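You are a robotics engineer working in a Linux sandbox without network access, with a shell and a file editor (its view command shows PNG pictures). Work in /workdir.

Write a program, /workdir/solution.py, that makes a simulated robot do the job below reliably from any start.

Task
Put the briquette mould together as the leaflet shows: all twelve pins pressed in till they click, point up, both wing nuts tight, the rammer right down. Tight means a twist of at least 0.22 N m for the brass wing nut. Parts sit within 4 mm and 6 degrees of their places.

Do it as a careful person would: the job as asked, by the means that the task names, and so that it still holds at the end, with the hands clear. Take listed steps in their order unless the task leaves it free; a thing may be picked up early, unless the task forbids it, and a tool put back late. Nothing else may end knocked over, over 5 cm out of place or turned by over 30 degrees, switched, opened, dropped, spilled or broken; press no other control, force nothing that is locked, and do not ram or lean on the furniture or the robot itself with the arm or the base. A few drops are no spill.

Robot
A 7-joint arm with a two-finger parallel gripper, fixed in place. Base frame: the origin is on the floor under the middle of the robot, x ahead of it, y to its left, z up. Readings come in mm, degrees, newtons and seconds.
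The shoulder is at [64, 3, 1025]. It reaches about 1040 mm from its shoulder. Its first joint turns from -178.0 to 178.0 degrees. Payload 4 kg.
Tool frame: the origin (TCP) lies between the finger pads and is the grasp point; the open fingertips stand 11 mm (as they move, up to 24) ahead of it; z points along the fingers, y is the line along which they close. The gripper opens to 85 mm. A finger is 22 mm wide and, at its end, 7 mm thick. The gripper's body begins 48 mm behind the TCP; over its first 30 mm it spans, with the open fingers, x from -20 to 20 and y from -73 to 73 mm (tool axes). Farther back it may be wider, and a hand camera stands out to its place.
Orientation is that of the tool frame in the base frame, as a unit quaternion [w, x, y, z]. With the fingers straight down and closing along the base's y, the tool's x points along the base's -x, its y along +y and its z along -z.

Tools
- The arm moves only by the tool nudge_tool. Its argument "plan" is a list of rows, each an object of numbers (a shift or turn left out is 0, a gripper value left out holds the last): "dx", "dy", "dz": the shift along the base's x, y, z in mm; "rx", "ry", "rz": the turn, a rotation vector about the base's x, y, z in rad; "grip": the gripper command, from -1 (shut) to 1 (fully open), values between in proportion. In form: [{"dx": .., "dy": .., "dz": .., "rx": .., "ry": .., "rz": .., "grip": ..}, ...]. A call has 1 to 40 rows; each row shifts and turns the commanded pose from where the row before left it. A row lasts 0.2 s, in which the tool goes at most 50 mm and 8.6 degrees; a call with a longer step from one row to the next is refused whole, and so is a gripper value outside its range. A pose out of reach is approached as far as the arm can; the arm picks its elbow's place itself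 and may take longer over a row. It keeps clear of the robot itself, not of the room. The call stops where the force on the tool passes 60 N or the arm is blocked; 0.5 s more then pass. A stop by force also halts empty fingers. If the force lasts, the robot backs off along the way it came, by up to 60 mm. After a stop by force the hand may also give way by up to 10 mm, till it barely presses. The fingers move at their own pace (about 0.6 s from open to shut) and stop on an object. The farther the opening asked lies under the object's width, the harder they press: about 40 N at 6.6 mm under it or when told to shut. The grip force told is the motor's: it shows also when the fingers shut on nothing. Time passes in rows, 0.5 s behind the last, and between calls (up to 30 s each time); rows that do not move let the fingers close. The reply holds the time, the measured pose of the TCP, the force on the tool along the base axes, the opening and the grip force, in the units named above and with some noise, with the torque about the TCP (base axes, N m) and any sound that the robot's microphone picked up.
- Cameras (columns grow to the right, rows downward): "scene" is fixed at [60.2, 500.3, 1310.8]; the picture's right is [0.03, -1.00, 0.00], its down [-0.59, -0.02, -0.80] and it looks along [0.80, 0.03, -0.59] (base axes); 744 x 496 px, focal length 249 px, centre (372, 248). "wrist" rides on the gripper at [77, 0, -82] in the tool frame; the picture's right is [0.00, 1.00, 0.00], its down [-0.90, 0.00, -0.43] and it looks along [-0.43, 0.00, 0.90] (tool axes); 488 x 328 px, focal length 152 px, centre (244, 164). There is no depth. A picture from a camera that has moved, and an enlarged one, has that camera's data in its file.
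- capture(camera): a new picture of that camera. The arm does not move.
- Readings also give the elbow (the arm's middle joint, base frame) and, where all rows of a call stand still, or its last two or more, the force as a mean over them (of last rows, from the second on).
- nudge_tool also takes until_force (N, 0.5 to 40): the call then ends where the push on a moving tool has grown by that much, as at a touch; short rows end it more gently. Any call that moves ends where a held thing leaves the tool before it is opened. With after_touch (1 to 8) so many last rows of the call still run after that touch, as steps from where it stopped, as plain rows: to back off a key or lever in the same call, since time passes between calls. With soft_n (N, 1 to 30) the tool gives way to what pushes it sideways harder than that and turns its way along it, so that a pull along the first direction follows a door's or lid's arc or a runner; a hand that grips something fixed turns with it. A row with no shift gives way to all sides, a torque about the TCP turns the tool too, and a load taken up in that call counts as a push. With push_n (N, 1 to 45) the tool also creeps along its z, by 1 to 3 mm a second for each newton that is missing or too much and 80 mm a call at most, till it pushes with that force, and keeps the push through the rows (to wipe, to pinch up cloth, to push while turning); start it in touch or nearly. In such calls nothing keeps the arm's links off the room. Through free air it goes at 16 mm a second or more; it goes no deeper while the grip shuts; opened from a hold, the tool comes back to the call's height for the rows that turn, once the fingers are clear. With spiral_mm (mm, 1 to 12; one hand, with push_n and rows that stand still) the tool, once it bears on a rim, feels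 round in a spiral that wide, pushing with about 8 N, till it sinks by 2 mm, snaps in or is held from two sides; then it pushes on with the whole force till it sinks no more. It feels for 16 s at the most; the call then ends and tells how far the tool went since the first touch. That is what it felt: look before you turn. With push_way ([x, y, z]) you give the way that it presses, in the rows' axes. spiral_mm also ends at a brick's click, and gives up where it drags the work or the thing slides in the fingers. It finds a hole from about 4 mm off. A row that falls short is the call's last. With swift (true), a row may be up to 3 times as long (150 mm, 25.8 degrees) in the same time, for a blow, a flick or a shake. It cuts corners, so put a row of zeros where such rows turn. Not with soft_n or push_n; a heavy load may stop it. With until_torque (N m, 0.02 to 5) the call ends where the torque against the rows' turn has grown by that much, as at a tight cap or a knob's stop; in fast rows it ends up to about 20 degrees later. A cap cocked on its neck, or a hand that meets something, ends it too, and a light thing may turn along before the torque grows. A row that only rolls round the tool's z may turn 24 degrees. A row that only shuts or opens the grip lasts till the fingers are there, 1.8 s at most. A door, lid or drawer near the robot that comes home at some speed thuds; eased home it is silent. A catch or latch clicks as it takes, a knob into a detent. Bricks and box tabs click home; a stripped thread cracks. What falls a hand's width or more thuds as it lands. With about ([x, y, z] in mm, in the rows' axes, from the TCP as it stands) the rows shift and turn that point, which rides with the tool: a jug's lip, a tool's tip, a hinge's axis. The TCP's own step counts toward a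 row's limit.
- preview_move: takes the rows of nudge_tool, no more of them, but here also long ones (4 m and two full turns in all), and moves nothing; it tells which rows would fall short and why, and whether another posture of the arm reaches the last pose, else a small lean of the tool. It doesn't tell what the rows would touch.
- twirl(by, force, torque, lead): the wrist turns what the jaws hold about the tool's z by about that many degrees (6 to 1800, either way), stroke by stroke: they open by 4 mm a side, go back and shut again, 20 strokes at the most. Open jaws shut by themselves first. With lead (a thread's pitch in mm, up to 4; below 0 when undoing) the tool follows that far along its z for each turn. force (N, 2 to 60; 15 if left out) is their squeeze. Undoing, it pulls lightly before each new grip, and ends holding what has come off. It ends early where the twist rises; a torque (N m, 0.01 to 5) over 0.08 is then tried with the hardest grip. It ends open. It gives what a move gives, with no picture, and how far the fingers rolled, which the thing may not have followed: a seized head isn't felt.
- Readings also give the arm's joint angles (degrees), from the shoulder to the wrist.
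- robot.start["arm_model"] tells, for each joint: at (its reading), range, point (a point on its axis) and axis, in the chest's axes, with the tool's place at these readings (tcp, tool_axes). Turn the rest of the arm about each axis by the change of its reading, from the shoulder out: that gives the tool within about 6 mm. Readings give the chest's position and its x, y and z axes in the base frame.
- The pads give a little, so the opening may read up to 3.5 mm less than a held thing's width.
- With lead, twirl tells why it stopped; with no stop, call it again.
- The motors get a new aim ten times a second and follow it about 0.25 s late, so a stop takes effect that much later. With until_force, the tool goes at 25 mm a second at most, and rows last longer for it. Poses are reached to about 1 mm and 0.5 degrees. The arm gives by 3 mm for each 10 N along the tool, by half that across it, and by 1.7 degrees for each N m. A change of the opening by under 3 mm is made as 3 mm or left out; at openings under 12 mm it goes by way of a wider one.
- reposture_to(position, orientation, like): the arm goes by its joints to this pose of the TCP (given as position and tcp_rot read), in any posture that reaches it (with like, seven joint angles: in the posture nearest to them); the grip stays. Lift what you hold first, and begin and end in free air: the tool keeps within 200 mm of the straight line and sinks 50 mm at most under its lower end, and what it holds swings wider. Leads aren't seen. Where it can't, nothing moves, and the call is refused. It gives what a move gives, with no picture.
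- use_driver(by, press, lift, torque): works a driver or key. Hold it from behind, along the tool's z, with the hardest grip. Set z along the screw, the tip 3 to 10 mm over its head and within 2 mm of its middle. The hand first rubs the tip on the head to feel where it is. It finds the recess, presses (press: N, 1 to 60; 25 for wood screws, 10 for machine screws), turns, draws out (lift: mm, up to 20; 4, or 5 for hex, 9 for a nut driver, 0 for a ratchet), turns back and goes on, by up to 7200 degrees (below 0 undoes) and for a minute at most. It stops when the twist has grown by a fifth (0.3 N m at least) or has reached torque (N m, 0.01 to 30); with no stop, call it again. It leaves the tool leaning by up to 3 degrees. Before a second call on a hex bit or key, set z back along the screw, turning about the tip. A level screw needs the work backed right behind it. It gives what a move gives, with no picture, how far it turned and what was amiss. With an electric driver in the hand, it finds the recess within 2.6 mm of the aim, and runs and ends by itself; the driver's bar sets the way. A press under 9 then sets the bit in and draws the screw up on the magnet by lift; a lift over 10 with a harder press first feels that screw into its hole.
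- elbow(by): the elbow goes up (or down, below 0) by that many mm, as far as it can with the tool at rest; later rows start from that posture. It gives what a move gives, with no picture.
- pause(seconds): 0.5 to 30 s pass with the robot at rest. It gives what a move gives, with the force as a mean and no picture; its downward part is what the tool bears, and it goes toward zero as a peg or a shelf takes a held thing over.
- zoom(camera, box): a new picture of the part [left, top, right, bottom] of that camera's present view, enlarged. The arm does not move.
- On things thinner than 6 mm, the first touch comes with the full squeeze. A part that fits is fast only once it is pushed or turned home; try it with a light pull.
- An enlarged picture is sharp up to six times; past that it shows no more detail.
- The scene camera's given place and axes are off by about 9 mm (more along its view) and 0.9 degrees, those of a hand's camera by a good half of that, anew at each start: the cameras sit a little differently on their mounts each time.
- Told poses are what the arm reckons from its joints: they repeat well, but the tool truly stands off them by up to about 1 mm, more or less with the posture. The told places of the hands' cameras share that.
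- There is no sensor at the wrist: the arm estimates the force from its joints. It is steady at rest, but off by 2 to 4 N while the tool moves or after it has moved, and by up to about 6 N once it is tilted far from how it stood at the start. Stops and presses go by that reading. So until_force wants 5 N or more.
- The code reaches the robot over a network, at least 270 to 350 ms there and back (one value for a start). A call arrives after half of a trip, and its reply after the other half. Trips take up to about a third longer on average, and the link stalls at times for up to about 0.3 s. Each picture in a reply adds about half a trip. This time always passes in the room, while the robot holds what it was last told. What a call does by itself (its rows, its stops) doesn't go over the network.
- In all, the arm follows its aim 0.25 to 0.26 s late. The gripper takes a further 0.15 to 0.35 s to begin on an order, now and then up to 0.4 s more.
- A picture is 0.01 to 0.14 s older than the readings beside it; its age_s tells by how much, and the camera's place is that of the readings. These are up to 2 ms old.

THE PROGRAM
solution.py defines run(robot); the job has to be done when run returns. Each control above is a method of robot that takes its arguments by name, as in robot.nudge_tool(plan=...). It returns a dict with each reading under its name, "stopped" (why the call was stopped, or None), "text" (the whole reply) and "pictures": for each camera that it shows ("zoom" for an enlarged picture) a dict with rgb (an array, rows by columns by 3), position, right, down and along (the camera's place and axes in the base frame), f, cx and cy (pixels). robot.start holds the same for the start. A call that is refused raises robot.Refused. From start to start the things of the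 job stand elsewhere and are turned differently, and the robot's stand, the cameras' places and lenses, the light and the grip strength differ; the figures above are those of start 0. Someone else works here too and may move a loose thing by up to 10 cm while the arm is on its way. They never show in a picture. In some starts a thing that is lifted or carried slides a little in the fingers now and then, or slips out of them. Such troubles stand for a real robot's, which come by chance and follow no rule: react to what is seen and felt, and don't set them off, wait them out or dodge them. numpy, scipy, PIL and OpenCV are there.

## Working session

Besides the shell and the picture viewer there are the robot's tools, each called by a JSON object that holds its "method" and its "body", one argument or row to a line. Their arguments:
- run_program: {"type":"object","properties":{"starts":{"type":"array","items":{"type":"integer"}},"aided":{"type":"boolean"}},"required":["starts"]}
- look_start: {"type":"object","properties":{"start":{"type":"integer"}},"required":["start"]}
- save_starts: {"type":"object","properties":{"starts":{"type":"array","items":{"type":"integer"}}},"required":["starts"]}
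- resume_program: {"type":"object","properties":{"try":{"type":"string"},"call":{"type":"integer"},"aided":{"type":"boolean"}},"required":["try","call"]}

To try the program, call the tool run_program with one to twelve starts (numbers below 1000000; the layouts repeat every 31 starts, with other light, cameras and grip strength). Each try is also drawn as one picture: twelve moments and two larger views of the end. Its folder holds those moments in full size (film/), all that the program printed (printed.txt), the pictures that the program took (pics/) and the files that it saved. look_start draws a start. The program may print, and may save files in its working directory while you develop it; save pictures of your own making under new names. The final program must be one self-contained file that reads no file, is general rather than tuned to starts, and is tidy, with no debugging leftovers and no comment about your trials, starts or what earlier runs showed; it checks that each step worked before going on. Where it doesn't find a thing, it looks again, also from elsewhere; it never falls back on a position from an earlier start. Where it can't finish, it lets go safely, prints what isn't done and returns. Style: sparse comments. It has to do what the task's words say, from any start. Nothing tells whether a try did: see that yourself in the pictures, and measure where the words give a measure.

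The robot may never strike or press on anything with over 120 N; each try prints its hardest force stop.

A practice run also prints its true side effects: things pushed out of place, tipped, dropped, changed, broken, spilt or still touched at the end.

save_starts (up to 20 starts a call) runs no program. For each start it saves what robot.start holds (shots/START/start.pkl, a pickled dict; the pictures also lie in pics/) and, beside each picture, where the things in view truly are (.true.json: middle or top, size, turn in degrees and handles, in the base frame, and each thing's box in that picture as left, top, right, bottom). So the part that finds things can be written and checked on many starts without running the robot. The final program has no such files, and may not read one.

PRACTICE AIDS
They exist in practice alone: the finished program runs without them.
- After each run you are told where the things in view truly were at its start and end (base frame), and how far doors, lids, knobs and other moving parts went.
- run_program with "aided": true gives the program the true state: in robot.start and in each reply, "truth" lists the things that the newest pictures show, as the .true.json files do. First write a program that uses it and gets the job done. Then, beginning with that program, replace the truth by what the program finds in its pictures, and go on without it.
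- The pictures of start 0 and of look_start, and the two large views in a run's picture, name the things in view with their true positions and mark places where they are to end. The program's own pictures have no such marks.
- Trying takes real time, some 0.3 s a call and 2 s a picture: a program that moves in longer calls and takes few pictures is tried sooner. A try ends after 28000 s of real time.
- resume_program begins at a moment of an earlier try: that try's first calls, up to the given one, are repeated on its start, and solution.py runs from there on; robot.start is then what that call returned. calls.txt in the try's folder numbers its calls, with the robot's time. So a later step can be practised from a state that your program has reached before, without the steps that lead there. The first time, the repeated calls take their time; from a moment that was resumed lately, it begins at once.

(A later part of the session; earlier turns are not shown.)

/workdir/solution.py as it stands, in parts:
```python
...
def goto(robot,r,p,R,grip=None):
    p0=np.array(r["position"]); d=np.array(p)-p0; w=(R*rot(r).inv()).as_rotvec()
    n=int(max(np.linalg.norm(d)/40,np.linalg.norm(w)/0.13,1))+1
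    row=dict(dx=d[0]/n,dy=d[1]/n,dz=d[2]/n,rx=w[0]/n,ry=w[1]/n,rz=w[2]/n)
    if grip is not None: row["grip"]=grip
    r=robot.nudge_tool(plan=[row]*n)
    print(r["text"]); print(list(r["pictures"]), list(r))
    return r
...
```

View /tmp/a.png

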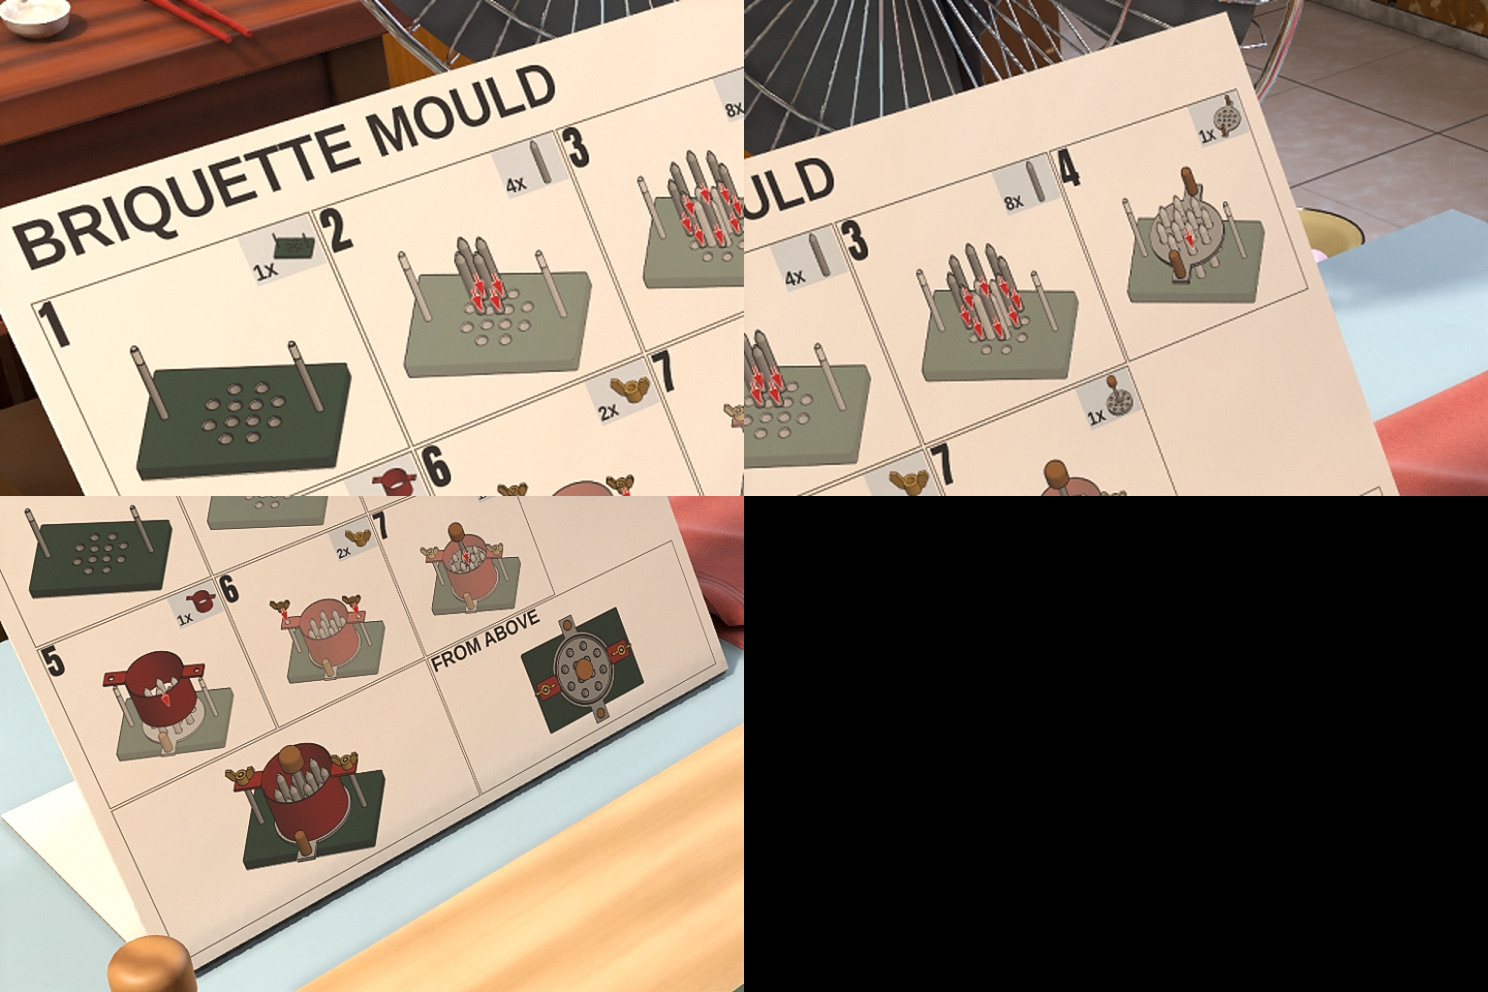

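```bash
cd /workdir; mkdir -p dev; cat > dev/kin.py <<'EOF'
import numpy as np, pickle
from scipy.spatial.transform import Rotation as Ro
class Arm:
    def __init__(s,st):
        m=st["arm_model"]; s.at=np.array(m["at"]); s.rng=np.array(m["range"]); s.pt=np.array(m["point"]); s.ax=np.array(m["axis"])
        s.ax/=np.linalg.norm(s.ax,axis=1)[:,None]
        s.tcp=np.array(m["tcp"]); s.R=np.array(m["tool_axes"]).T; s.chest=np.array(st["chest position"])
    def fk(s,q):
        R=np.eye(3); t=np.zeros(3); pts=[]; axs=[]
        for i in range(7):
            pts.append(R@s.pt[i]+t+s.chest); axs.append(R@s.ax[i])
            Ri=Ro.from_rotvec(s.ax[i]*np.radians(q[i]-s.at[i])).as_matrix()
            t=R@(s.pt[i]-Ri@s.pt[i])+t; R=R@Ri
        return R@s.tcp+t+s.chest, R@s.R, np.array(pts), np.array(axs)
if __name__=="__main__":
    np.set_printoptions(precision=1,suppress=True,linewidth=200)
    for i in range(20):
        st=pickle.load(open(f'shots/{i}/start.pkl','rb'))
        a=Arm(st); p,R,pts,axs=a.fk(np.zeros(7))
        print(i,st["joint angles"],st['tcp_rot'],p)
    np.set_printoptions(precision=3)
    print(pts,axs,R)
    print(a.fk([0,40,0,80,0,60,0])[:2])
EOF
python3 dev/kin.py
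```

```text
0 [123.7, -42.6, 78.2, 85.5, 42.6, 101.2, 140.6] [0.001, 0.0, 1.0, 0.0] [  59.9    1.2 2069.6]
1 [35.0, 9.2, -8.2, 92.2, 1.3, 78.9, 136.6] [-0.001, -0.001, 1.0, 0.0] [  60.     1.1 2069.4]
2 [-35.3, 24.1, -64.0, 88.8, 21.8, 80.8, 149.8] [0.0, -0.001, 1.0, 0.0] [  59.8    1.2 2069.5]
3 [44.7, 16.0, -2.9, 90.7, 0.8, 73.3, 132.4] [0.0, -0.001, 1.0, 0.0] [  60.     1.4 2069.4]
4 [65.6, 22.9, -0.5, 82.8, 0.2, 74.3, 113.9] [0.0, 0.0, 1.0, 0.0] [  60.1    1.3 2069.7]
5 [19.2, 28.4, -19.9, 78.9, 9.7, 74.5, 140.4] [0.0, 0.0, 1.0, -0.001] [  59.9    1.4 2069.4]
6 [24.4, 17.7, -17.7, 95.3, 5.7, 67.8, 136.5] [0.0, 0.0, 1.0, 0.0] [  59.9    1.5 2069.4]
7 [43.8, 38.9, 84.5, 94.7, -39.0, 82.8, -135.0] [0.0, -0.001, 1.0, 0.0] [  60.2    1.6 2069.6]
8 [17.7, 15.3, -23.7, 85.0, 6.2, 81.0, 138.4] [0.0, 0.0, 1.0, 0.0] [  59.9    1.2 2069.2]
9 [-11.4, 34.2, -49.0, 77.7, 25.6, 79.4, 142.7] [0.0, -0.001, 1.0, 0.0] [  59.8    1.4 2069.5]
10 [-3.9, 17.3, -35.6, 90.5, 10.3, 75.5, 146.9] [0.0, -0.001, 1.0, 0.0] [  60.1    1.2 2069.3]
11 [88.0, 8.1, -1.2, 89.9, 0.2, 82.0, 90.8] [0.0, 0.0, 1.0, 0.0] [  59.9    1.3 2069.6]
12 [-32.9, 24.4, -65.0, 88.2, 22.2, 81.8, 146.6] [-0.001, 0.0, 1.0, -0.001] [  59.9    1.5 2069.4]
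13 [82.9, 19.9, -1.1, 83.2, 0.3, 76.9, 96.0] [0.0, 0.0, 1.0, 0.0] [  59.7    1.4 2069.3]
14 [-34.3, 24.3, -73.9, 87.2, 23.3, 85.9, 140.0] [0.0, 0.001, 1.0, 0.0] [  60.1    1.1 2069.6]
15 [27.8, 18.5, -15.1, 80.9, 4.8, 81.1, 137.2] [0.0, 0.0, 1.0, 0.0] [  60.     1.3 2069.5]
16 [95.4, 22.8, -4.7, 82.3, 1.9, 75.1, 79.8] [0.0, 0.0, 1.0, -0.001] [  59.7    1.6 2069.5]
17 [-31.2, 34.1, -65.6, 79.2, 30.9, 85.8, 147.4] [0.0, -0.001, 1.0, 0.0] [  59.9    1.4 2069.3]
18 [94.1, 23.7, -0.8, 82.0, 0.3, 74.3, 85.1] [0.0, 0.0, 1.0, 0.0] [  60.     1.4 2069.4]
19 [50.3, 14.7, -0.5, 81.1, 0.1, 84.2, 129.2] [0.0, -0.001, 1.0, 0.0] [  59.9    1.3 2069.3]
[[  60.      -0.1    896.3  ]
 [  59.999   -5.426 1024.7  ]
 [  60.023  -11.903 1235.064]
 [  60.012   -5.447 1445.507]
 [  60.076    0.913 1653.919]
 [  60.031    1.078 1759.808]
 [  59.965    1.25  1927.308]] [[ 0.  0.  1.]
 [-0.  1.  0.]
 [-0. -0. -1.]
 [ 0.  1. -0.]
 [ 0. -0. -1.]
 [ 0.  1. -0.]
 [-0. -0. -1.]] [[-1.  0.  0.]
 [-0. -1.  0.]
 [ 0.  0.  1.]]
(array([602.81 ,   1.239, 880.381]), array([[ 1., -0., -0.],
       [-0., -1., -0.],
       [-0.,  0., -1.]]))
```

```bash
cd /workdir; python3 -c "
from PIL import Image
W=Image.new('RGB',(1984,1655))
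for i in range(20):
    im=Image.open(f'shots/{i}/pics/000_scene.png').resize((496,331),Image.LANCZOS)
    W.paste(im,(i%4*496,i//4*331))
W.save('/tmp/a.png')"
```

```text
(no output)
```

View /tmp/a.png

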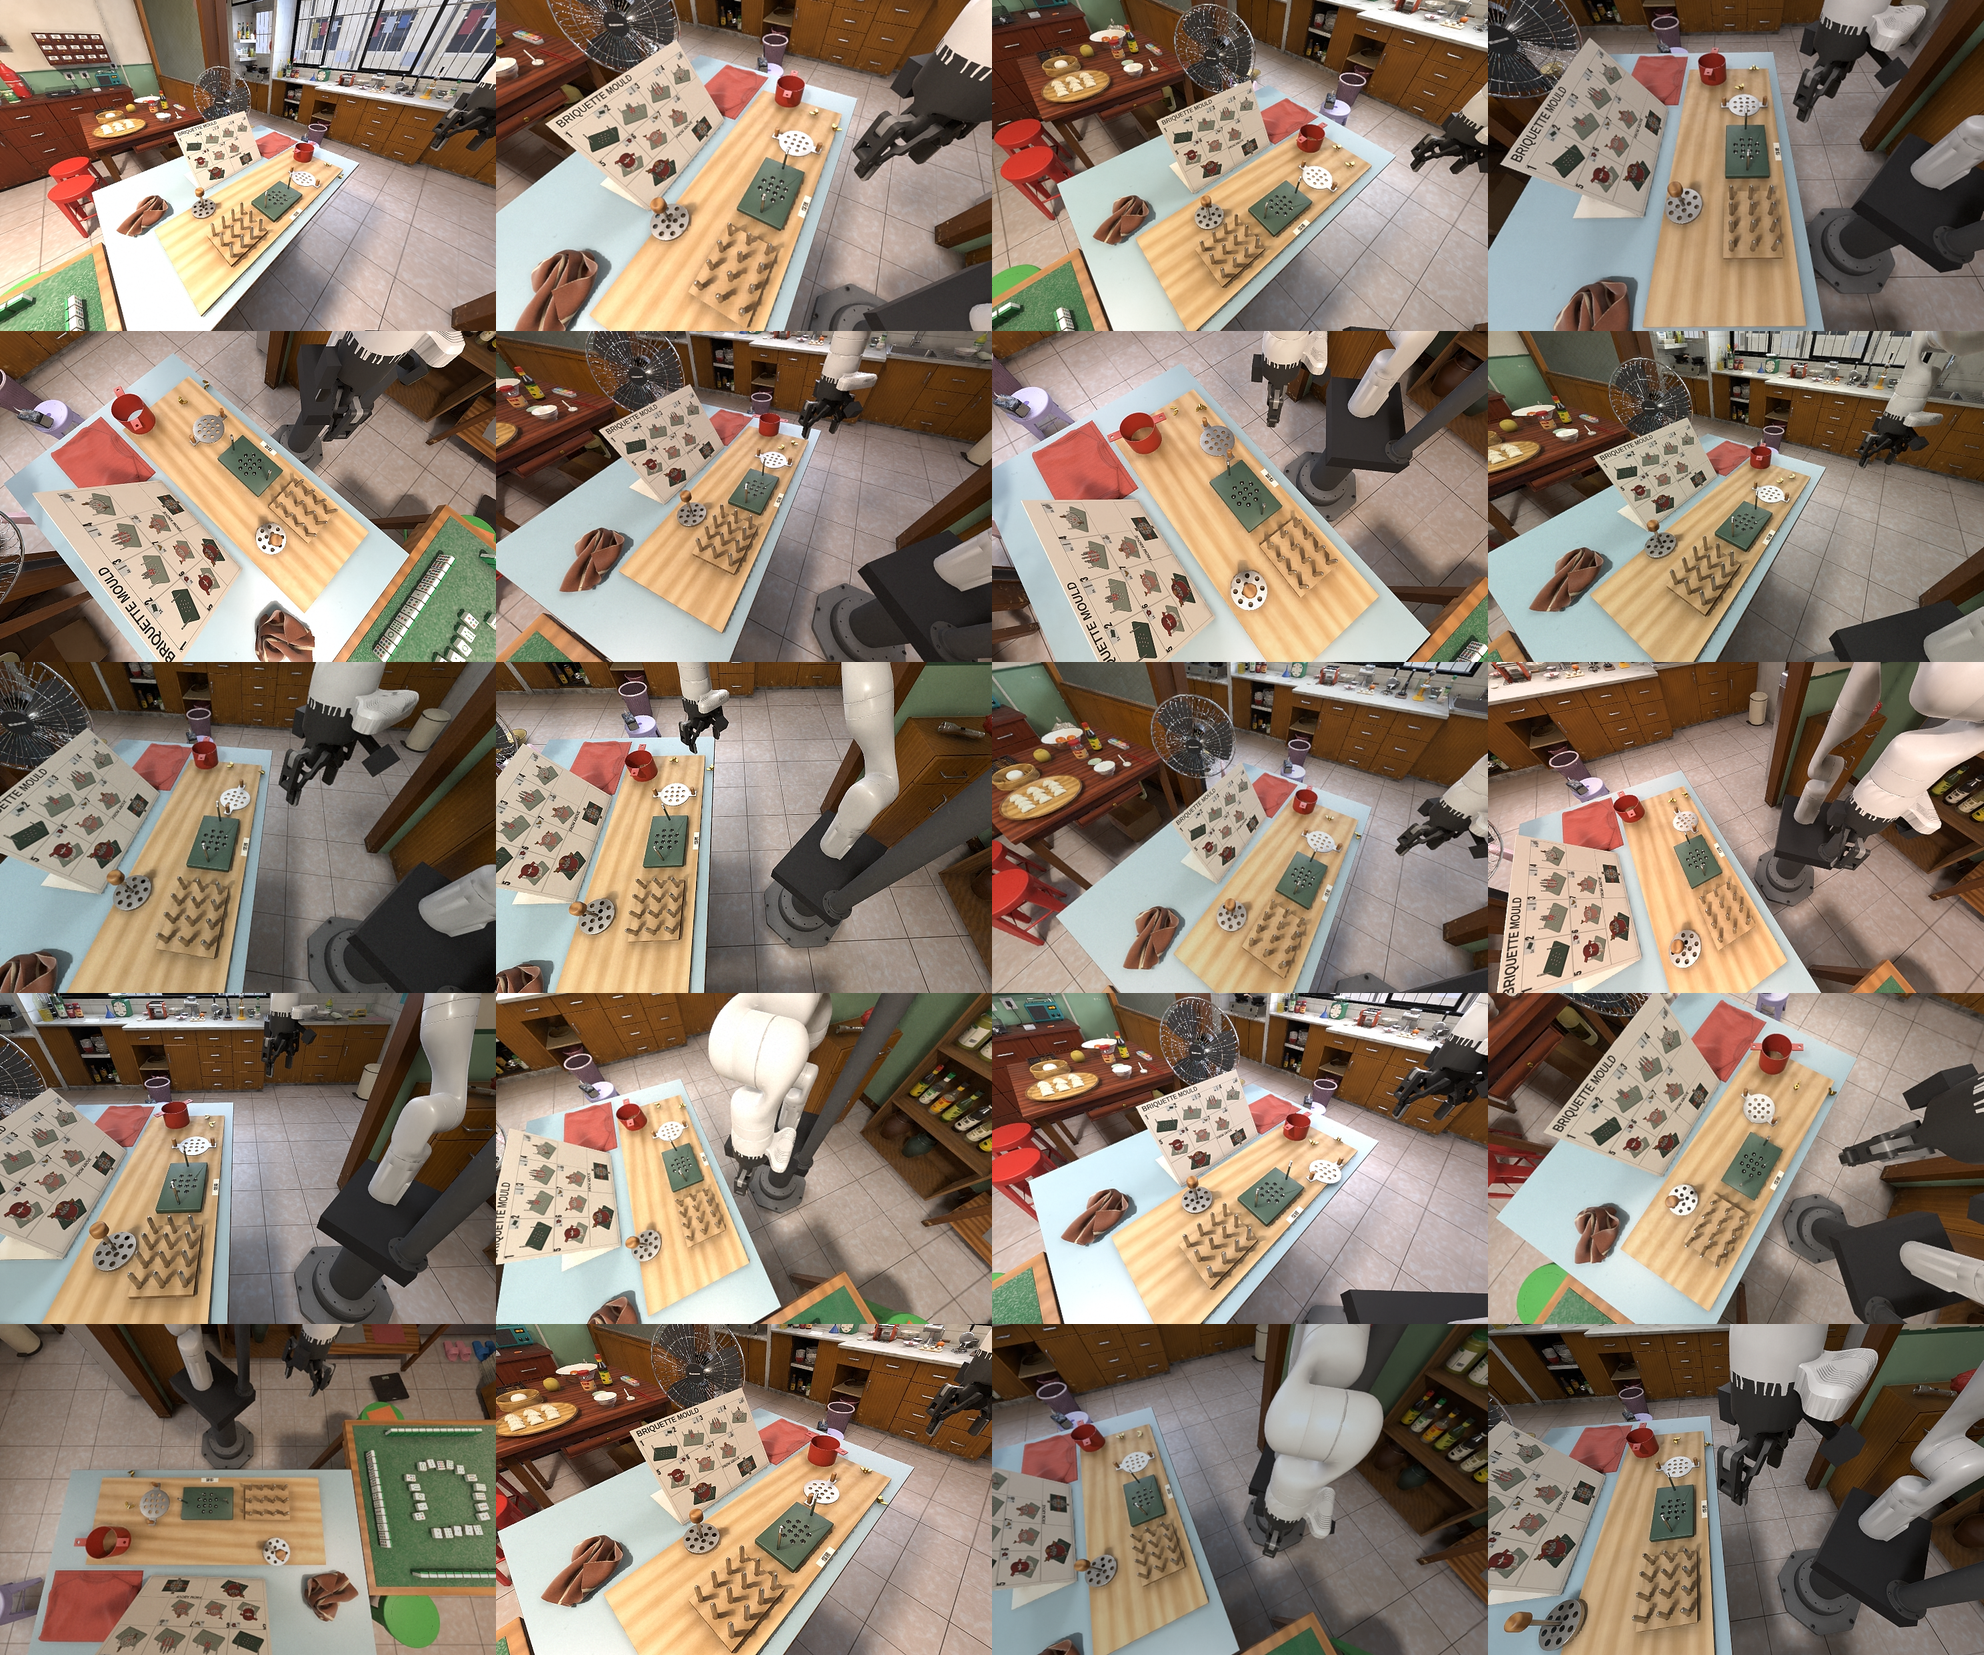

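```bash
cd /workdir; cat > dev/lib0.py <<'EOF'
import numpy as np, pickle
from scipy.spatial.transform import Rotation as Ro
LOG=[]
def rot(r):
    q=r["tcp_rot"]; return Ro.from_quat([q[1],q[2],q[3],q[0]])
def quat(R):
    q=R.as_quat(); return [float(q[3]),float(q[0]),float(q[1]),float(q[2])]
def down(yaw,tilt=0):
    return Ro.from_euler('z',yaw,degrees=True)*Ro.from_euler('y',-tilt,degrees=True)*Ro.from_quat([1,0,0,0])
class B:
    def __init__(s,robot): s.rb=robot; s.r=robot.start
    def show(s,tag):
        r=s.r; print(tag,r["time_s"],r["position"],r["tcp_rot"],'F',r["force"],'M',r["moment"],'w',r["gripper_width"],r["finger_force"],'q',r["joint angles"],r["stopped"],[l for l in r["text"].split("\n") if l.split(":")[0] not in ("time_s","position","tcp_rot","force","moment","gripper_width","finger_force","joint angles","elbow","chest position","chest axes")])
    def goto(s,p,R,grip=None,**kw):
        r=s.r
        p0=np.array(r["position"]); d=np.array(p)-p0; w=(R*rot(r).inv()).as_rotvec()
        n=int(max(np.linalg.norm(d)/40,np.linalg.norm(w)/0.13,1))+1
        row=dict(dx=d[0]/n,dy=d[1]/n,dz=d[2]/n,rx=w[0]/n,ry=w[1]/n,rz=w[2]/n)
        if grip is not None: row["grip"]=grip
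        s.r=s.rb.nudge_tool(plan=[row]*n,**kw); s.show("goto %s"%np.round(p,1))
    def nudge(s,plan,**kw):
        s.r=s.rb.nudge_tool(plan=plan,**kw); s.show("nudge")
    def repost(s,p,R,like):
        s.r=s.rb.reposture_to(position=[float(x) for x in p],orientation=quat(R),like=like); s.show("repost")
    def look(s,tag,target=None,zoom=1,cam="wrist"):
        if zoom==1:
            z=s.rb.capture(camera=cam); pic=z["pictures"][cam]
        else:
            st=s.rb.start["pictures"][cam]
            if cam=="wrist":
                R0=rot(s.rb.start); R=rot(s.r); D=R*R0.inv()
                pos=np.array(s.r["position"])+D.apply(st["position"]-np.array(s.rb.start["position"]))
                ax=D.apply(np.array([st["right"],st["down"],st["along"]]))
            else: pos=st["position"]; ax=np.array([st["right"],st["down"],st["along"]])
            c=ax@(np.array(target)-pos); u=st["f"]*c[0]/c[2]+st["cx"]; v=st["f"]*c[1]/c[2]+st["cy"]
            H,W=st["rgb"].shape[:2]; w=W/zoom/2; h=H/zoom/2
            u=np.clip(u,w,W-w); v=np.clip(v,h,H-h)
            z=s.rb.zoom(camera=cam,box=[int(round(x)) for x in (u-w,v-h,u+w,v+h)]); pic=z["pictures"]["zoom"]
        LOG.append(dict(tag=tag,pic=pic,r={k:v for k,v in s.r.items() if k!='pictures'},z={k:v for k,v in z.items() if k!='pictures'}))
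        pickle.dump(LOG,open("log.pkl","wb"))
        return pic
EOF
cat dev/lib0.py - > solution.py <<'EOF'
def run(robot):
    b=B(robot)
    base=np.array([569,385,765.])
    b.repost([569,385,1000],down(45),[37,20,0,80,0,80,8])
    b.look("over")
    for yaw in (45,135,-45,-125):
        d=np.array([np.cos(np.radians(yaw)),np.sin(np.radians(yaw)),0])
        b.goto(base-d*25+[0,0,150],down(yaw))
        b.look("base",base,3)
        if yaw==135: b.goto(base+[0,0,150],down(45))
    print(LOG[-1]["z"])
    b.goto(base+[0,0,150],down(45))
    b.look("basefull")
    b.goto(base+[-50,-50,130],down(45))
    b.look("base6",base,6)
    b.goto([404,551,900],down(45))
    b.look("rack",[404,551,790],2)
    b.look("pin",[454,571,800],5)
    b.goto([450,620,930],down(55,15))
    b.look("rammer",[517,704,790],3)
    b.goto([404,551,930],down(45))
    b.goto([690,220,900],down(20))
    b.look("lifter",[725,237,750],2.5)
    b.goto([720,35,850],down(0))
    b.look("nuts")
    b.look("nut",[751,35,746],6)
    b.goto([830,170,930],down(12,25))
    b.look("barrel",[924,195,800],2)
EOF
```

```text
(no output)
```

{"method": "run_program", "body": {
  "starts": [0]
}}

```text
start 0: the program ran to its end; ended at 49 s after 28 calls; force stops 0; side effects: none; picture: runs/004_start0/film.png
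truly, at the start (base frame, mm): briquette lifter middle [725.0, 237.0, 767.0], turned -45.0 degrees; mould barrel middle [924.0, 195.0, 784.0], turned -51.0 degrees; coal rammer middle [517.0, 704.0, 805.0], turned -73.0 degrees; core pin middle [322.0, 562.0, 789.0], turned -45.0 degrees; core pin middle [353.0, 531.0, 789.0], turned -45.0 degrees; core pin middle [384.0, 500.0, 789.0], turned -45.0 degrees; core pin middle [415.0, 469.0, 789.0], turned -45.0 degrees; core pin middle [357.0, 598.0, 789.0], turned -45.0 degrees; core pin middle [388.0, 567.0, 789.0], turned -45.0 degrees; core pin middle [419.0, 535.0, 789.0], turned -45.0 degrees; core pin middle [450.0, 504.0, 789.0], turned -45.0 degrees; core pin middle [392.0, 633.0, 789.0], turned -45.0 degrees; core pin middle [423.0, 602.0, 789.0], turned -45.0 degrees; core pin middle [454.0, 571.0, 789.0], turned -45.0 degrees; core pin middle [486.0, 540.0, 789.0], turned -45.0 degrees; brass wing nut middle [751.0, 35.0, 746.0], turned 120.0 degrees
truly, at the end (base frame, mm): briquette lifter middle [725.0, 237.0, 767.0], turned -45.0 degrees; mould barrel middle [924.0, 195.0, 784.0], turned -51.0 degrees; coal rammer middle [517.0, 704.0, 805.0], turned -73.0 degrees; core pin middle [322.0, 562.0, 789.0], turned -45.0 degrees; core pin middle [353.0, 531.0, 789.0], turned -45.0 degrees; core pin middle [384.0, 500.0, 789.0], turned -45.0 degrees; core pin middle [415.0, 469.0, 789.0], turned -45.0 degrees; core pin middle [357.0, 598.0, 789.0], turned -45.0 degrees; core pin middle [388.0, 567.0, 789.0], turned -45.0 degrees; core pin middle [419.0, 535.0, 789.0], turned -45.0 degrees; core pin middle [450.0, 504.0, 789.0], turned -45.0 degrees; core pin middle [392.0, 633.0, 789.0], turned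 -45.0 degrees; core pin middle [423.0, 602.0, 789.0], turned -45.0 degrees; core pin middle [454.0, 571.0, 789.0], turned -45.0 degrees; core pin middle [486.0, 540.0, 789.0], turned -45.0 degrees; brass wing nut middle [751.0, 35.0, 746.0], turned 120.0 degrees
3] [-0.002, 0.925, -0.381, 0.001] F [-0.2, -1.5, -0.4] M [0.44, -0.06, -0.02] w 85.3 0.0 q [48.7, 51.8, 24.7, 51.9, -19.5, 79.4, -74.1] None ["joints allow a turn about the tool's z of: [110.0, -270.0]"]
goto [583.3 405.5 915. ] 25.0 [583.8, 405.3, 914.9] [0.0, -0.46, 0.888, 0.0] F [-1.7, -2.6, 0.5] M [0.44, -0.07, -0.03] w 85.3 0.0 q [49.3, 58.6, 39.3, 41.0, -32.8, 87.7, -149.8] None ["joints allow a turn about the tool's z of: [30.0, -350.0]"]
{'stopped': None, 'text': '3.01 times; it has an f, cx and cy of its own', '3.01 times; it has an f, cx and cy of its own': ''}
goto [569. 385. 915.] 30.9 [569.8, 384.4, 915.6] [0.001, 0.923, 0.385, 0.001] F [-2.3, -2.1, 0.5] M [0.37, -0.15, -0.09] w 85.3 0.0 q [39.8, 51.5, 7.6, 49.9, -6.0, 78.8, 11.4] None ["joints allow a turn about the tool's z of: [200.0, -180.0]"]
goto [519. 335. 895.] 32.6 [519.0, 334.5, 895.2] [0.0, 0.924, 0.383, 0.001] F [0.5, 0.5, -0.9] M [0.1, 0.24, 0.02] w 85.3 0.0 q [40.7, 42.1, 8.9, 73.0, -6.5, 65.3, 13.8] None ["joints allow a turn about the tool's z of: [220.0, -200.0]"]
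goto [404 551 900] 35.5 [403.5, 551.3, 899.8] [0.001, 0.924, 0.383, -0.001] F [-1.9, -0.1, -0.1] M [0.19, -0.27, -0.14] w 85.3 0.1 q [60.8, 54.4, 8.0, 46.7, -6.5, 79.5, -9.9] None ["joints allow a turn about the tool's z of: [180.0, -200.0]"]
goto [450 620 930] 38.0 [451.3, 620.4, 929.9] [-0.057, 0.881, 0.456, 0.114] F [-2.7, -1.3, -1.3] M [0.21, -0.36, -0.14] w 85.3 0.0 q [60.1, 54.6, 6.3, 42.5, -4.7, 68.4, -1.1] None ["joints allow a turn about the tool's z of: [190.0, -190.0]"]
goto [404 551 930] 40.0 [403.2, 550.3, 930.5] [-0.006, 0.924, 0.383, 0.003] F [-1.1, -1.4, 0.9] M [0.34, 0.02, -0.01] w 85.3 0.1 q [60.3, 52.3, 7.2, 45.4, -6.1, 81.8, -9.9] None ["joints allow a turn about the tool's z of: [180.0, -200.0]"]
goto [690 220 900] 43.2 [690.5, 220.2, 898.7] [0.0, 0.985, 0.173, -0.005] F [-1.9, -2.2, 0.6] M [0.39, -0.09, -0.1] w 85.3 0.0 q [22.7, 58.5, 12.2, 38.5, -10.5, 84.3, 4.8] None ["joints allow a turn about the tool's z of: [190.0, -180.0]"]
goto [720  35 850] 45.6 [719.4, 36.5, 850.7] [0.0, 1.0, 0.0, 0.0] F [-1.0, -1.9, 0.4] M [0.41, -0.09, -0.07] w 85.3 0.1 q [8.8, 58.5, 16.2, 48.1, -14.3, 74.9, 3.7] None ["joints allow a turn about the tool's z of: [190.0, -190.0]"]
goto [830 170 930] 48.4 [830.4, 169.0, 930.0] [-0.02, 0.971, 0.103, 0.215] F [0.8, -1.5, -1.4] M [0.29, -0.02, 0.03] w 85.3 0.1 q [17.0, 55.8, 13.8, 44.1, -13.6, 56.2, 5.6] None ["joints allow a turn about the tool's z of: [190.0, -190.0]"]
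```

```bash
cd /workdir; ls runs/004_start0 runs/004_start0/pics | head -50; cat > dev/mont.py <<'EOF'
import sys
from PIL import Image
def mont(files,out='/tmp/a.png',cols=3,scale=1):
    ims=[Image.open(f).convert('RGB') if isinstance(f,str) else Image.fromarray(f) for f in files]
    w=int(max(i.size[0] for i in ims)*scale); h=int(max(i.size[1] for i in ims)*scale)
    W=Image.new('RGB',(w*cols,h*((len(ims)+cols-1)//cols)))
    for k,i in enumerate(ims): W.paste(i.resize((int(i.size[0]*scale),int(i.size[1]*scale)),Image.LANCZOS),(k%cols*w,k//cols*h))
    W.save(out)
if __name__=="__main__":
    mont(sys.argv[3:],cols=int(sys.argv[1]),scale=float(sys.argv[2]))
EOF
python3 dev/mont.py 4 1 $(ls runs/004_start0/pics/*.png | tail -n +3); head -5 runs/004_start0/printed.txt
```

```text
runs/004_start0:
calls.txt
film
film.png
log.pkl
pics
printed.txt
solution.py

runs/004_start0/pics:
000_scene.json
000_scene.png
000_wrist.json
000_wrist.png
003_wrist.json
003_wrist.png
005_zoom.json
005_zoom.png
008_zoom.json
008_zoom.png
012_zoom.json
012_zoom.png
014_zoom.json
014_zoom.png
017_wrist.json
017_wrist.png
019_zoom.json
019_zoom.png
021_zoom.json
021_zoom.png
023_zoom.json
023_zoom.png
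025_zoom.json
025_zoom.png
029_zoom.json
029_zoom.png
031_wrist.json
031_wrist.png
032_zoom.json
032_zoom.png
035_zoom.json
035_zoom.png
repost 8.1 [568.6, 385.5, 999.6] [0.0, 0.925, 0.381, 0.0] F [-1.7, -0.2, 0.7] M [0.06, -0.16, 0.13] w 85.3 0.2 q [39.8, 50.3, 9.3, 36.8, -7.2, 93.2, 10.6] None []
goto [551.3 367.3 915. ] 10.1 [551.7, 366.7, 915.6] [0.0, 0.923, 0.386, -0.001] F [0.0, -1.6, 2.3] M [0.48, 0.12, -0.02] w 85.3 0.0 q [40.3, 47.5, 8.4, 58.1, -6.4, 74.8, 12.5] None ["joints allow a turn about the tool's z of: [210.0, -190.0]"]
goto [586.7 367.3 915. ] 14.1 [586.3, 366.5, 915.8] [-0.002, 0.383, 0.924, 0.0] F [0.1, -1.3, -1.0] M [0.25, 0.04, -0.12] w 85.3 0.0 q [30.3, 53.0, -11.9, 47.8, 9.4, 80.1, 95.8] None ["joints allow a turn about the tool's z of: [290.0, -90.0]"]
goto [569. 385. 915.] 18.0 [569.8, 384.7, 914.3] [0.002, 0.925, 0.38, 0.001] F [-2.4, -1.8, 0.9] M [0.37, -0.3, -0.11] w 85.3 0.0 q [39.2, 51.6, 5.8, 49.8, -4.5, 78.8, 9.8] None ["joints allow a turn about the tool's z of: [200.0, -180.0]"]
goto [551.3 402.7 915. ] 21.4 [550.9, 403.2, 915.3] [-0.002, 0.925, -0.381, 0.001] F [-0.2, -1.5, -0.4] M [0.44, -0.06, -0.02] w 85.3 0.0 q [48.7, 51.8, 24.7, 51.9, -19.5, 79.4, -74.1] None ["joints allow a turn about the tool's z of: [110.0, -270.0]"]
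```

View /tmp/a.png

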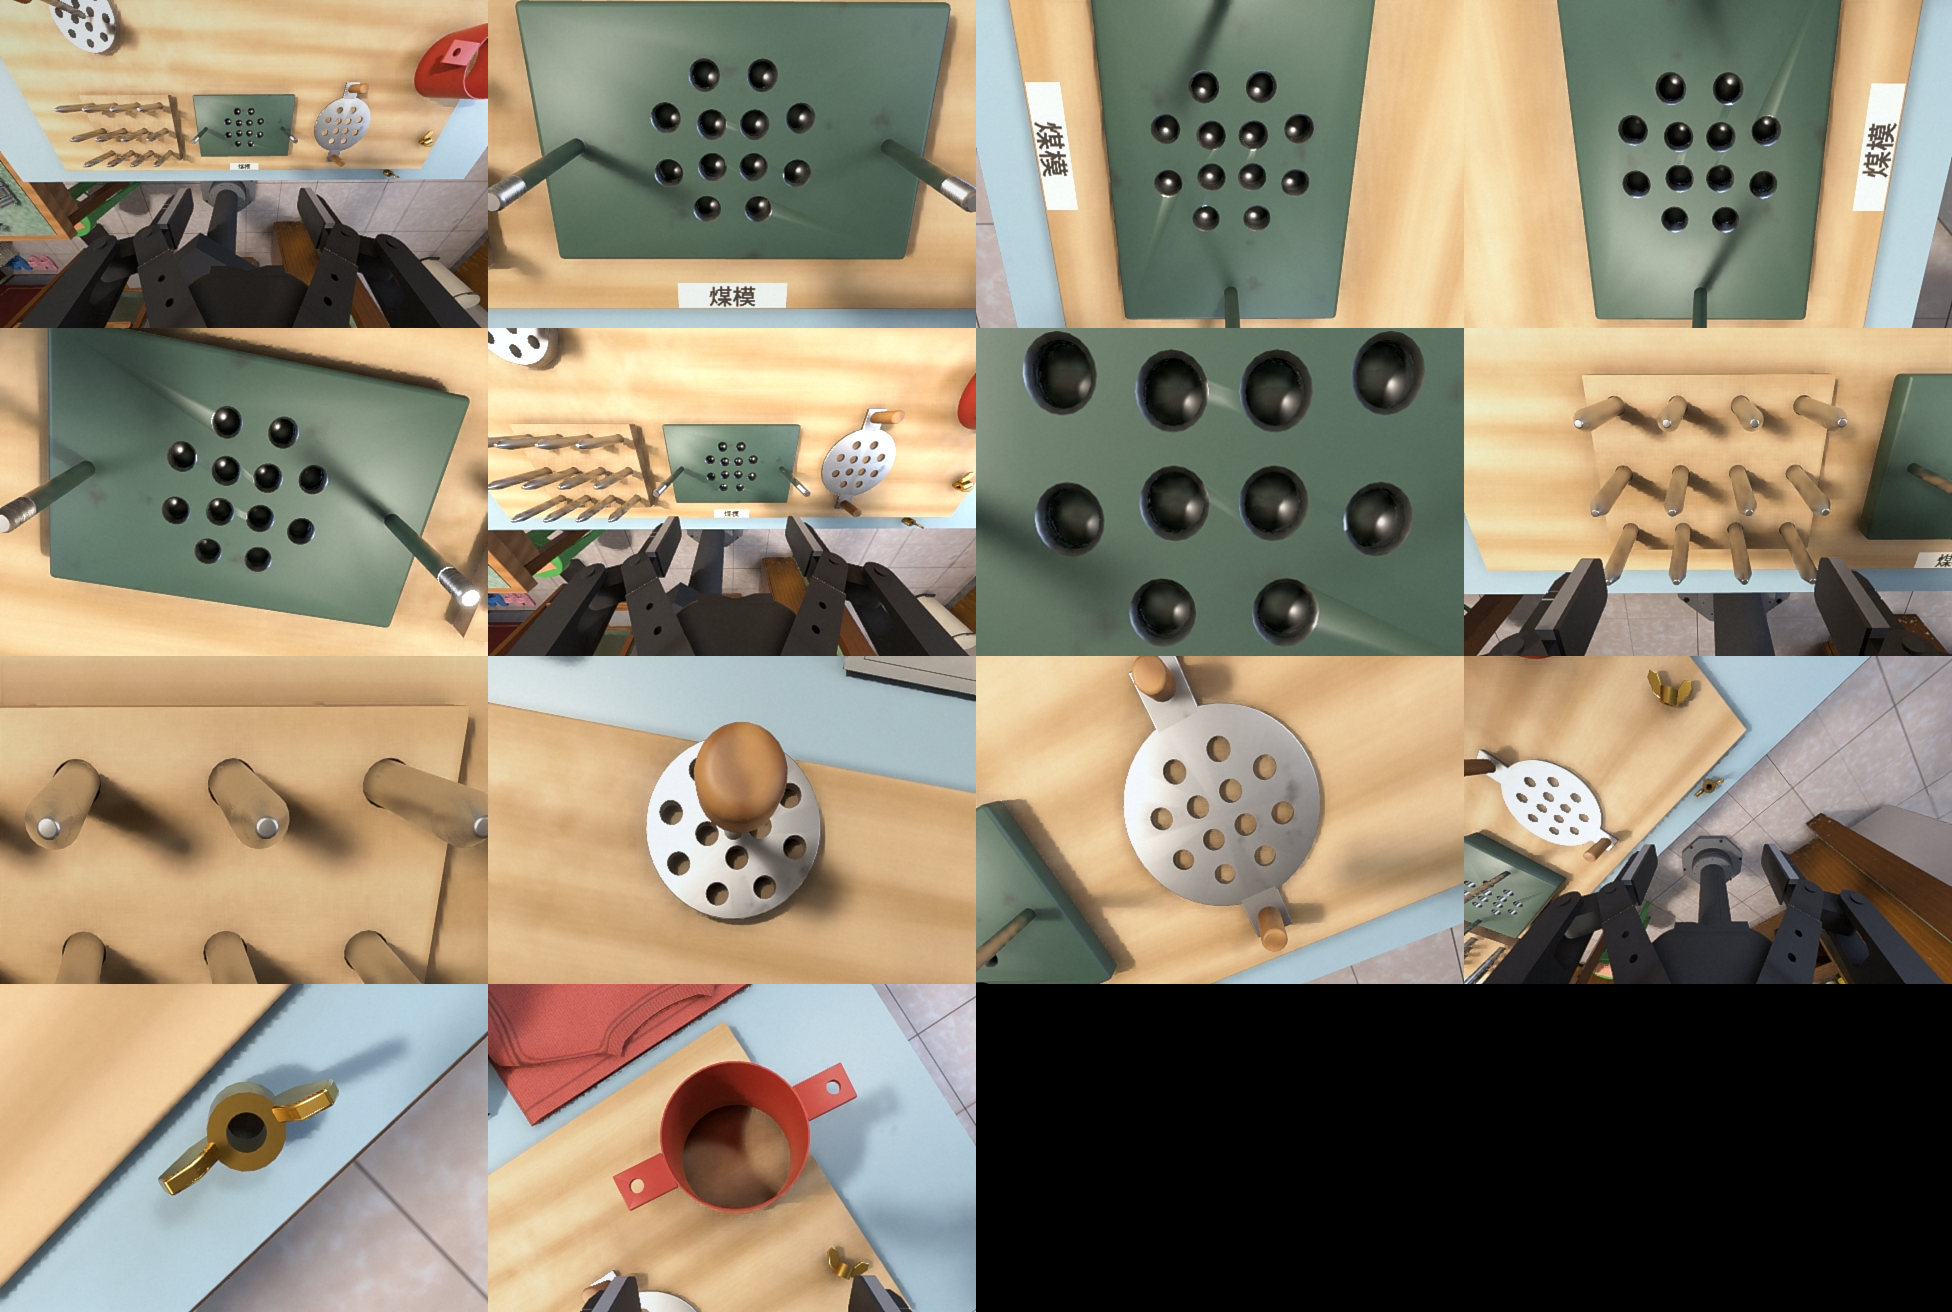

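```bash
cd /workdir; cat > dev/cal1.py <<'EOF'
import numpy as np, pickle, cv2
from scipy.spatial.transform import Rotation as Ro
from scipy.optimize import least_squares
from scipy import ndimage as ni
np.set_printoptions(precision=3,suppress=True,linewidth=200)
L=pickle.load(open('runs/004_start0/log.pkl','rb'))
def rot(r):
    q=r["tcp_rot"]; return Ro.from_quat([q[1],q[2],q[3],q[0]]).as_matrix()
for l in L:
    p=l['pic']; R=rot(l['r']); A=np.array([p['right'],p['down'],p['along']]).T
    print(l['tag'],p['f'],p['cx'],p['cy'],R.T@(p['position']-l['r']['position']),Ro.from_matrix(R.T@A).as_rotvec(degrees=True),p['age_s'])
EOF
python3 dev/cal1.py; for i in 0 1 2 3 4 5; do python3 -c "
import pickle,numpy as np
from scipy.spatial.transform import Rotation as Ro
s=pickle.load(open('shots/$i/start.pkl','rb'));p=s['pictures']['wrist'];q=s['tcp_rot'];R=Ro.from_quat([q[1],q[2],q[3],q[0]]).as_matrix();A=np.array([p['right'],p['down'],p['along']]).T
print(R.T@(p['position']-s['position']),Ro.from_matrix(R.T@A).as_rotvec(degrees=True),p['f'],p['rgb'].shape)"; done
```

```text
over 152.2 244.0 164.0 [ 76.787  -1.295 -81.7  ] [-19.977 -20.035  88.248] 0.045
base 453.9 245.5 265.4 [ 76.582  -1.45  -81.44 ] [-19.946 -20.003  88.384] 0.051
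base 455.7 242.5 264.3 [ 78.223  -0.021 -81.112] [-19.873 -19.92   88.447] 0.042
base 453.9 244.0 265.4 [ 76.11    0.08  -81.476] [-20.068 -19.992  88.252] 0.028
base 458.1 244.0 264.8 [ 76.997   1.204 -81.3  ] [-20.106 -19.815  88.155] 0.043
basefull 152.2 244.0 164.0 [ 76.959  -1.457 -81.521] [-19.823 -20.065  88.381] 0.049
base6 917.1 247.0 561.6 [ 77.013  -1.809 -80.759] [-20.132 -20.204  88.224] 0.032
rack 304.4 244.0 182.0 [ 76.863  -1.43  -81.503] [-19.985 -20.082  88.389] 0.044
pin 756.5 152.1 387.6 [ 76.792  -1.359 -81.402] [-19.997 -20.076  88.389] 0.037
rammer 458.1 235.0 358.1 [ 76.781  -1.76  -82.167] [-19.7   -19.972  88.265] 0.036
lifter 379.0 251.5 272.3 [ 76.556  -1.991 -82.055] [-20.035 -19.965  88.386] 0.043
nuts 152.2 244.0 164.0 [ 75.8  -0.6 -81.7] [-20.097 -19.804  88.316] 0.035
nut 907.8 241.0 345.9 [ 75.8  -0.6 -81.8] [-20.103 -19.769  88.31 ] 0.028
barrel 304.4 254.0 244.0 [ 75.797  -0.77  -82.543] [-19.562 -20.012  88.407] 0.037
[ 78.23784336   0.5        -81.15663784] [-19.95406355 -19.9112723   88.37292958] 152.2 (328, 488, 3)
[ 77.56489007  -0.94503511 -81.34503511] [-19.98033631 -20.12251728  88.47292071] 152.2 (328, 488, 3)
[ 75.999048     0.55199905 -81.4       ] [-19.98601869 -19.95125136  88.4175509 ] 152.2 (328, 488, 3)
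[ 76.1976476    1.25239765 -81.6       ] [-19.96856167 -19.95789132  88.30530173] 152.2 (328, 488, 3)
[ 78.4   0.1 -81.4] [-20.0039972  -20.03692829  88.36141999] 152.2 (328, 488, 3)
[ 78.2         -0.26239964 -81.1996376 ] [-20.05652425 -19.90723859  88.48531928] 152.2 (328, 488, 3)
```

```bash
cd /workdir; cat > dev/cal1.py <<'EOF'
import numpy as np, pickle, cv2
from scipy.spatial.transform import Rotation as Ro
from scipy.optimize import least_squares
from scipy import ndimage as ni
np.set_printoptions(precision=3,suppress=True,linewidth=200)
L=pickle.load(open('runs/004_start0/log.pkl','rb'))
def cam(p,X):
    A=np.array([p['right'],p['down'],p['along']]).T
    u,s,vt=np.linalg.svd(A); A=u@vt
    return p['position']+A@X[:3], A@Ro.from_rotvec(X[3:6],degrees=True).as_matrix()
def proj(p,X,P):
    c,A=cam(p,X); q=(P-c)@A
    return q[...,:2]/q[...,2:]*p['f']+[p['cx'],p['cy']]-0.5
def back(p,X,uv,z):
    c,A=cam(p,X); d=np.c_[(np.atleast_2d(uv)+0.5-[p['cx'],p['cy']])/p['f'],np.ones(len(np.atleast_2d(uv)))]@A.T
    return c+d*((z-c[2])/d[:,2])[:,None]
def holes(p):
    im=p['rgb'].astype(float); g=im[...,1]-0.5*(im[...,0]+im[...,2]); gs=ni.gaussian_filter(g,0.7)
    med=np.median(gs[100:230,150:330][gs[100:230,150:330]>8])
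    m=gs<med*0.5
    lab,n=ni.label(m); out=[]
    for i in range(1,n+1):
        k=ni.binary_fill_holes(lab==i); a=k.sum()
        if 200<a<6000 and not(k[0].any() or k[-1].any() or k[:,0].any() or k[:,-1].any()):
            c=cv2.findContours(k.astype(np.uint8),cv2.RETR_EXTERNAL,cv2.CHAIN_APPROX_NONE)[0][0]
            e=cv2.fitEllipse(c)
            if abs(a/(np.pi*(e[1][0]+1)*(e[1][1]+1)/4)-1)<0.06 and e[1][0]/e[1][1]>0.7: out.append((np.array(ni.center_of_mass(k))[::-1],c[:,0,:]))
    return out
if __name__=="__main__":
    obs=[]
    for l in L:
        if l['tag'] in('base','base6'):
            H=holes(l['pic']); print(len(H))
            obs.append((l['pic'],np.array([h[0] for h in H]),H))
    X0=np.zeros(6)
    P0=back(obs[0][0],X0,obs[0][1],765); c0=P0.mean(0)
    idx=[]
    for p,uv,H in obs:
        P=back(p,X0,uv,765); print(P.mean(0))
        if len(P)==12: P=P-P.mean(0)+c0
        idx.append(np.argmin(np.linalg.norm(P[:,None]-P0[None],axis=2),1))
    def res(x):
        P=np.c_[x[7:].reshape(12,2),np.full(12,x[6])]
        return np.concatenate([((proj(p,x[:6],P[i])-uv)/p['f']*230).ravel() for (p,uv,H),i in zip(obs,idx)]+[x[:3]*0.02,x[3:6]*0.1])
    s=least_squares(res,np.r_[X0,765,P0[:,:2].ravel()])
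    print(s.x[:7],np.sqrt(np.mean(s.fun**2)))
    print(np.sqrt(np.diag(np.linalg.inv(s.jac.T@s.jac)))[:7]*0.1)
    k=0
    for o in obs: n=len(o[1])*2; print(s.fun[k:k+n].reshape(-1,2).mean(0),s.fun[k:k+n].reshape(-1,2).std(0)); k+=n
    P=s.x[7:].reshape(12,2); c=P.mean(0); print(c); d=P-c
    print(np.c_[np.linalg.norm(d,axis=1),np.degrees(np.arctan2(d[:,1],d[:,0]))+45])
    p,uv,H=obs[-1]
    for h in H:
        q=back(p,s.x[:6],h[1],s.x[6]); print(np.linalg.norm(q-q.mean(0),axis=1).mean().round(2),end=' ')
    np.save('dev/X0.npy',s.x)
EOF
python3 dev/cal1.py
```

```text
12
12
12
12
10
[572.697 390.898 765.   ]
[570.195 391.703 765.   ]
[572.218 388.367 765.   ]
[569.73  388.676 765.   ]
[567.546 385.642 765.   ]
[ -1.667   4.082  -7.041  -0.069   0.233   0.236 769.006] 0.06173703958665106
[0.674 1.685 3.343 0.127 0.13  0.151 3.779]
[ 0.034 -0.097] [0.029 0.034]
[-0.093  0.037] [0.034 0.025]
[0.029 0.028] [0.032 0.035]
[0.034 0.032] [0.035 0.033]
[-0.003  0.004] [0.049 0.043]
[571.245 390.031]
[[  36.554  112.342]
 [  36.434   67.568]
 [  36.455  157.583]
 [  36.427   22.538]
 [  15.157  134.952]
 [  15.154   45.038]
 [  15.159 -134.97 ]
 [  15.209  -44.961]
 [  36.638  202.706]
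 [  36.445  -22.492]
 [  36.443 -112.536]
 [  36.422  -67.235]]
7.4 7.38 7.41 7.38 7.38 7.36 7.39 7.45 7.39 7.41 
```

```bash
cd /workdir; cat > dev/cal2.py <<'EOF'
import sys; sys.path.insert(0,'dev')
from cal1 import *
PAT=np.array([[15*np.cos(a),15*np.sin(a),0] for a in np.radians(45+90*np.arange(4))]+[[36*np.cos(a),36*np.sin(a),0] for a in np.radians(22.5+45*np.arange(8))])
def pose(x,P): return P@Ro.from_euler('z',x[3],degrees=True).as_matrix().T+x[:3]
obs=[]
xs=np.load('dev/X0.npy'); b0=np.array([571.2,390,769,-45])
for l in L:
    if l['tag'] in('base','base6'):
        H=holes(l['pic']); uv=np.array([h[0] for h in H])
        i=np.argmin(np.linalg.norm(uv[:,None]-proj(l['pic'],xs[:6],pose(b0,PAT))[None],axis=2),1); obs.append((l['pic'],uv,i))
# pin tips
p=[l for l in L if l['tag']=='rack'][0]['pic']
im=p['rgb'].astype(float); s=ni.gaussian_filter(im[...,2]-0.6*im[...,0],1.5)
G=np.array([[44*(i-1.5),44*(j-1),0] for j in range(3) for i in range(4)]); r0=np.array([404,551,832,-45.])
tips=[]
for u,v in proj(p,xs[:6],pose(r0,G))[4:]:
    u=int(u);v=int(v); w=s[v-9:v+10,u-9:u+10]; k=np.clip(w-(w.max()+np.median(w))/2,0,None); c=ni.center_of_mass(k); tips.append([u-9+c[1],v-9+c[0]])
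tips=np.array(tips)
def res(x):
    return np.concatenate([((proj(q,x[:6],pose(x[6:10],PAT[i]))-uv)/q['f']*230).ravel() for q,uv,i in obs]+[(proj(p,x[:6],pose(np.r_[x[10:12],832,x[12]],G[4:]))-tips).ravel()/2,x[:3]*0.002,x[3:6]*0.01])
s=least_squares(res,np.r_[xs[:6],b0,404,551,-45]); print(s.x,np.sqrt(np.mean(s.fun**2))); print(s.fun[-22:-6].reshape(-1,2))
np.save('dev/X1.npy',s.x)
X=s.x[:6]
def ortho(p,c,yaw,z,half,ppm):
    n=int(2*half*ppm); g=(np.arange(n)+0.5)/ppm-half
    U,V=np.meshgrid(g,-g); P=pose(np.r_[c[:2],z,yaw],np.stack([U,V,0*U],-1)); uv=proj(p,X,P).astype(np.float32)
    o=cv2.remap(p['rgb'],uv[...,0],uv[...,1],cv2.INTER_CUBIC)
    for t in range(-int(half)//10*10,int(half)+1,10):
        k=int((t+half)*ppm)
        for t2 in range(-int(half)//10*10,int(half)+1,10):
            k2=int((t2+half)*ppm)
            if 0<=k<n and 0<=k2<n: cv2.circle(o,(k,k2),2 if t%50==0 and t2%50==0 else 1,(255,0,255),-1)
    return o
T={l['tag']:l['pic'] for l in L[::-1]}
from mont import mont
mont([ortho(T['base'],s.x[6:8],-45,s.x[8],100,4),ortho(T['lifter'],[725,237],-45,750,100,4),ortho(T['barrel'],[924,195],-51,822,100,4),ortho(T['rammer'],[517,704],-73,757,100,4)],cols=2)
EOF
python3 dev/cal2.py
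```

```text
[ -2.334   2.248  -4.878  -0.356   0.363   0.403 571.162 389.922 768.933 -45.048 404.989 554.66  -45.081] 0.518285731425993
[[-2.027 -1.783]
 [-0.569 -1.947]
 [ 0.442 -2.044]
 [ 2.053 -1.698]
 [-0.304  1.555]
 [ 0.137  1.842]
 [ 0.079  1.731]
 [ 0.188  1.493]]
```

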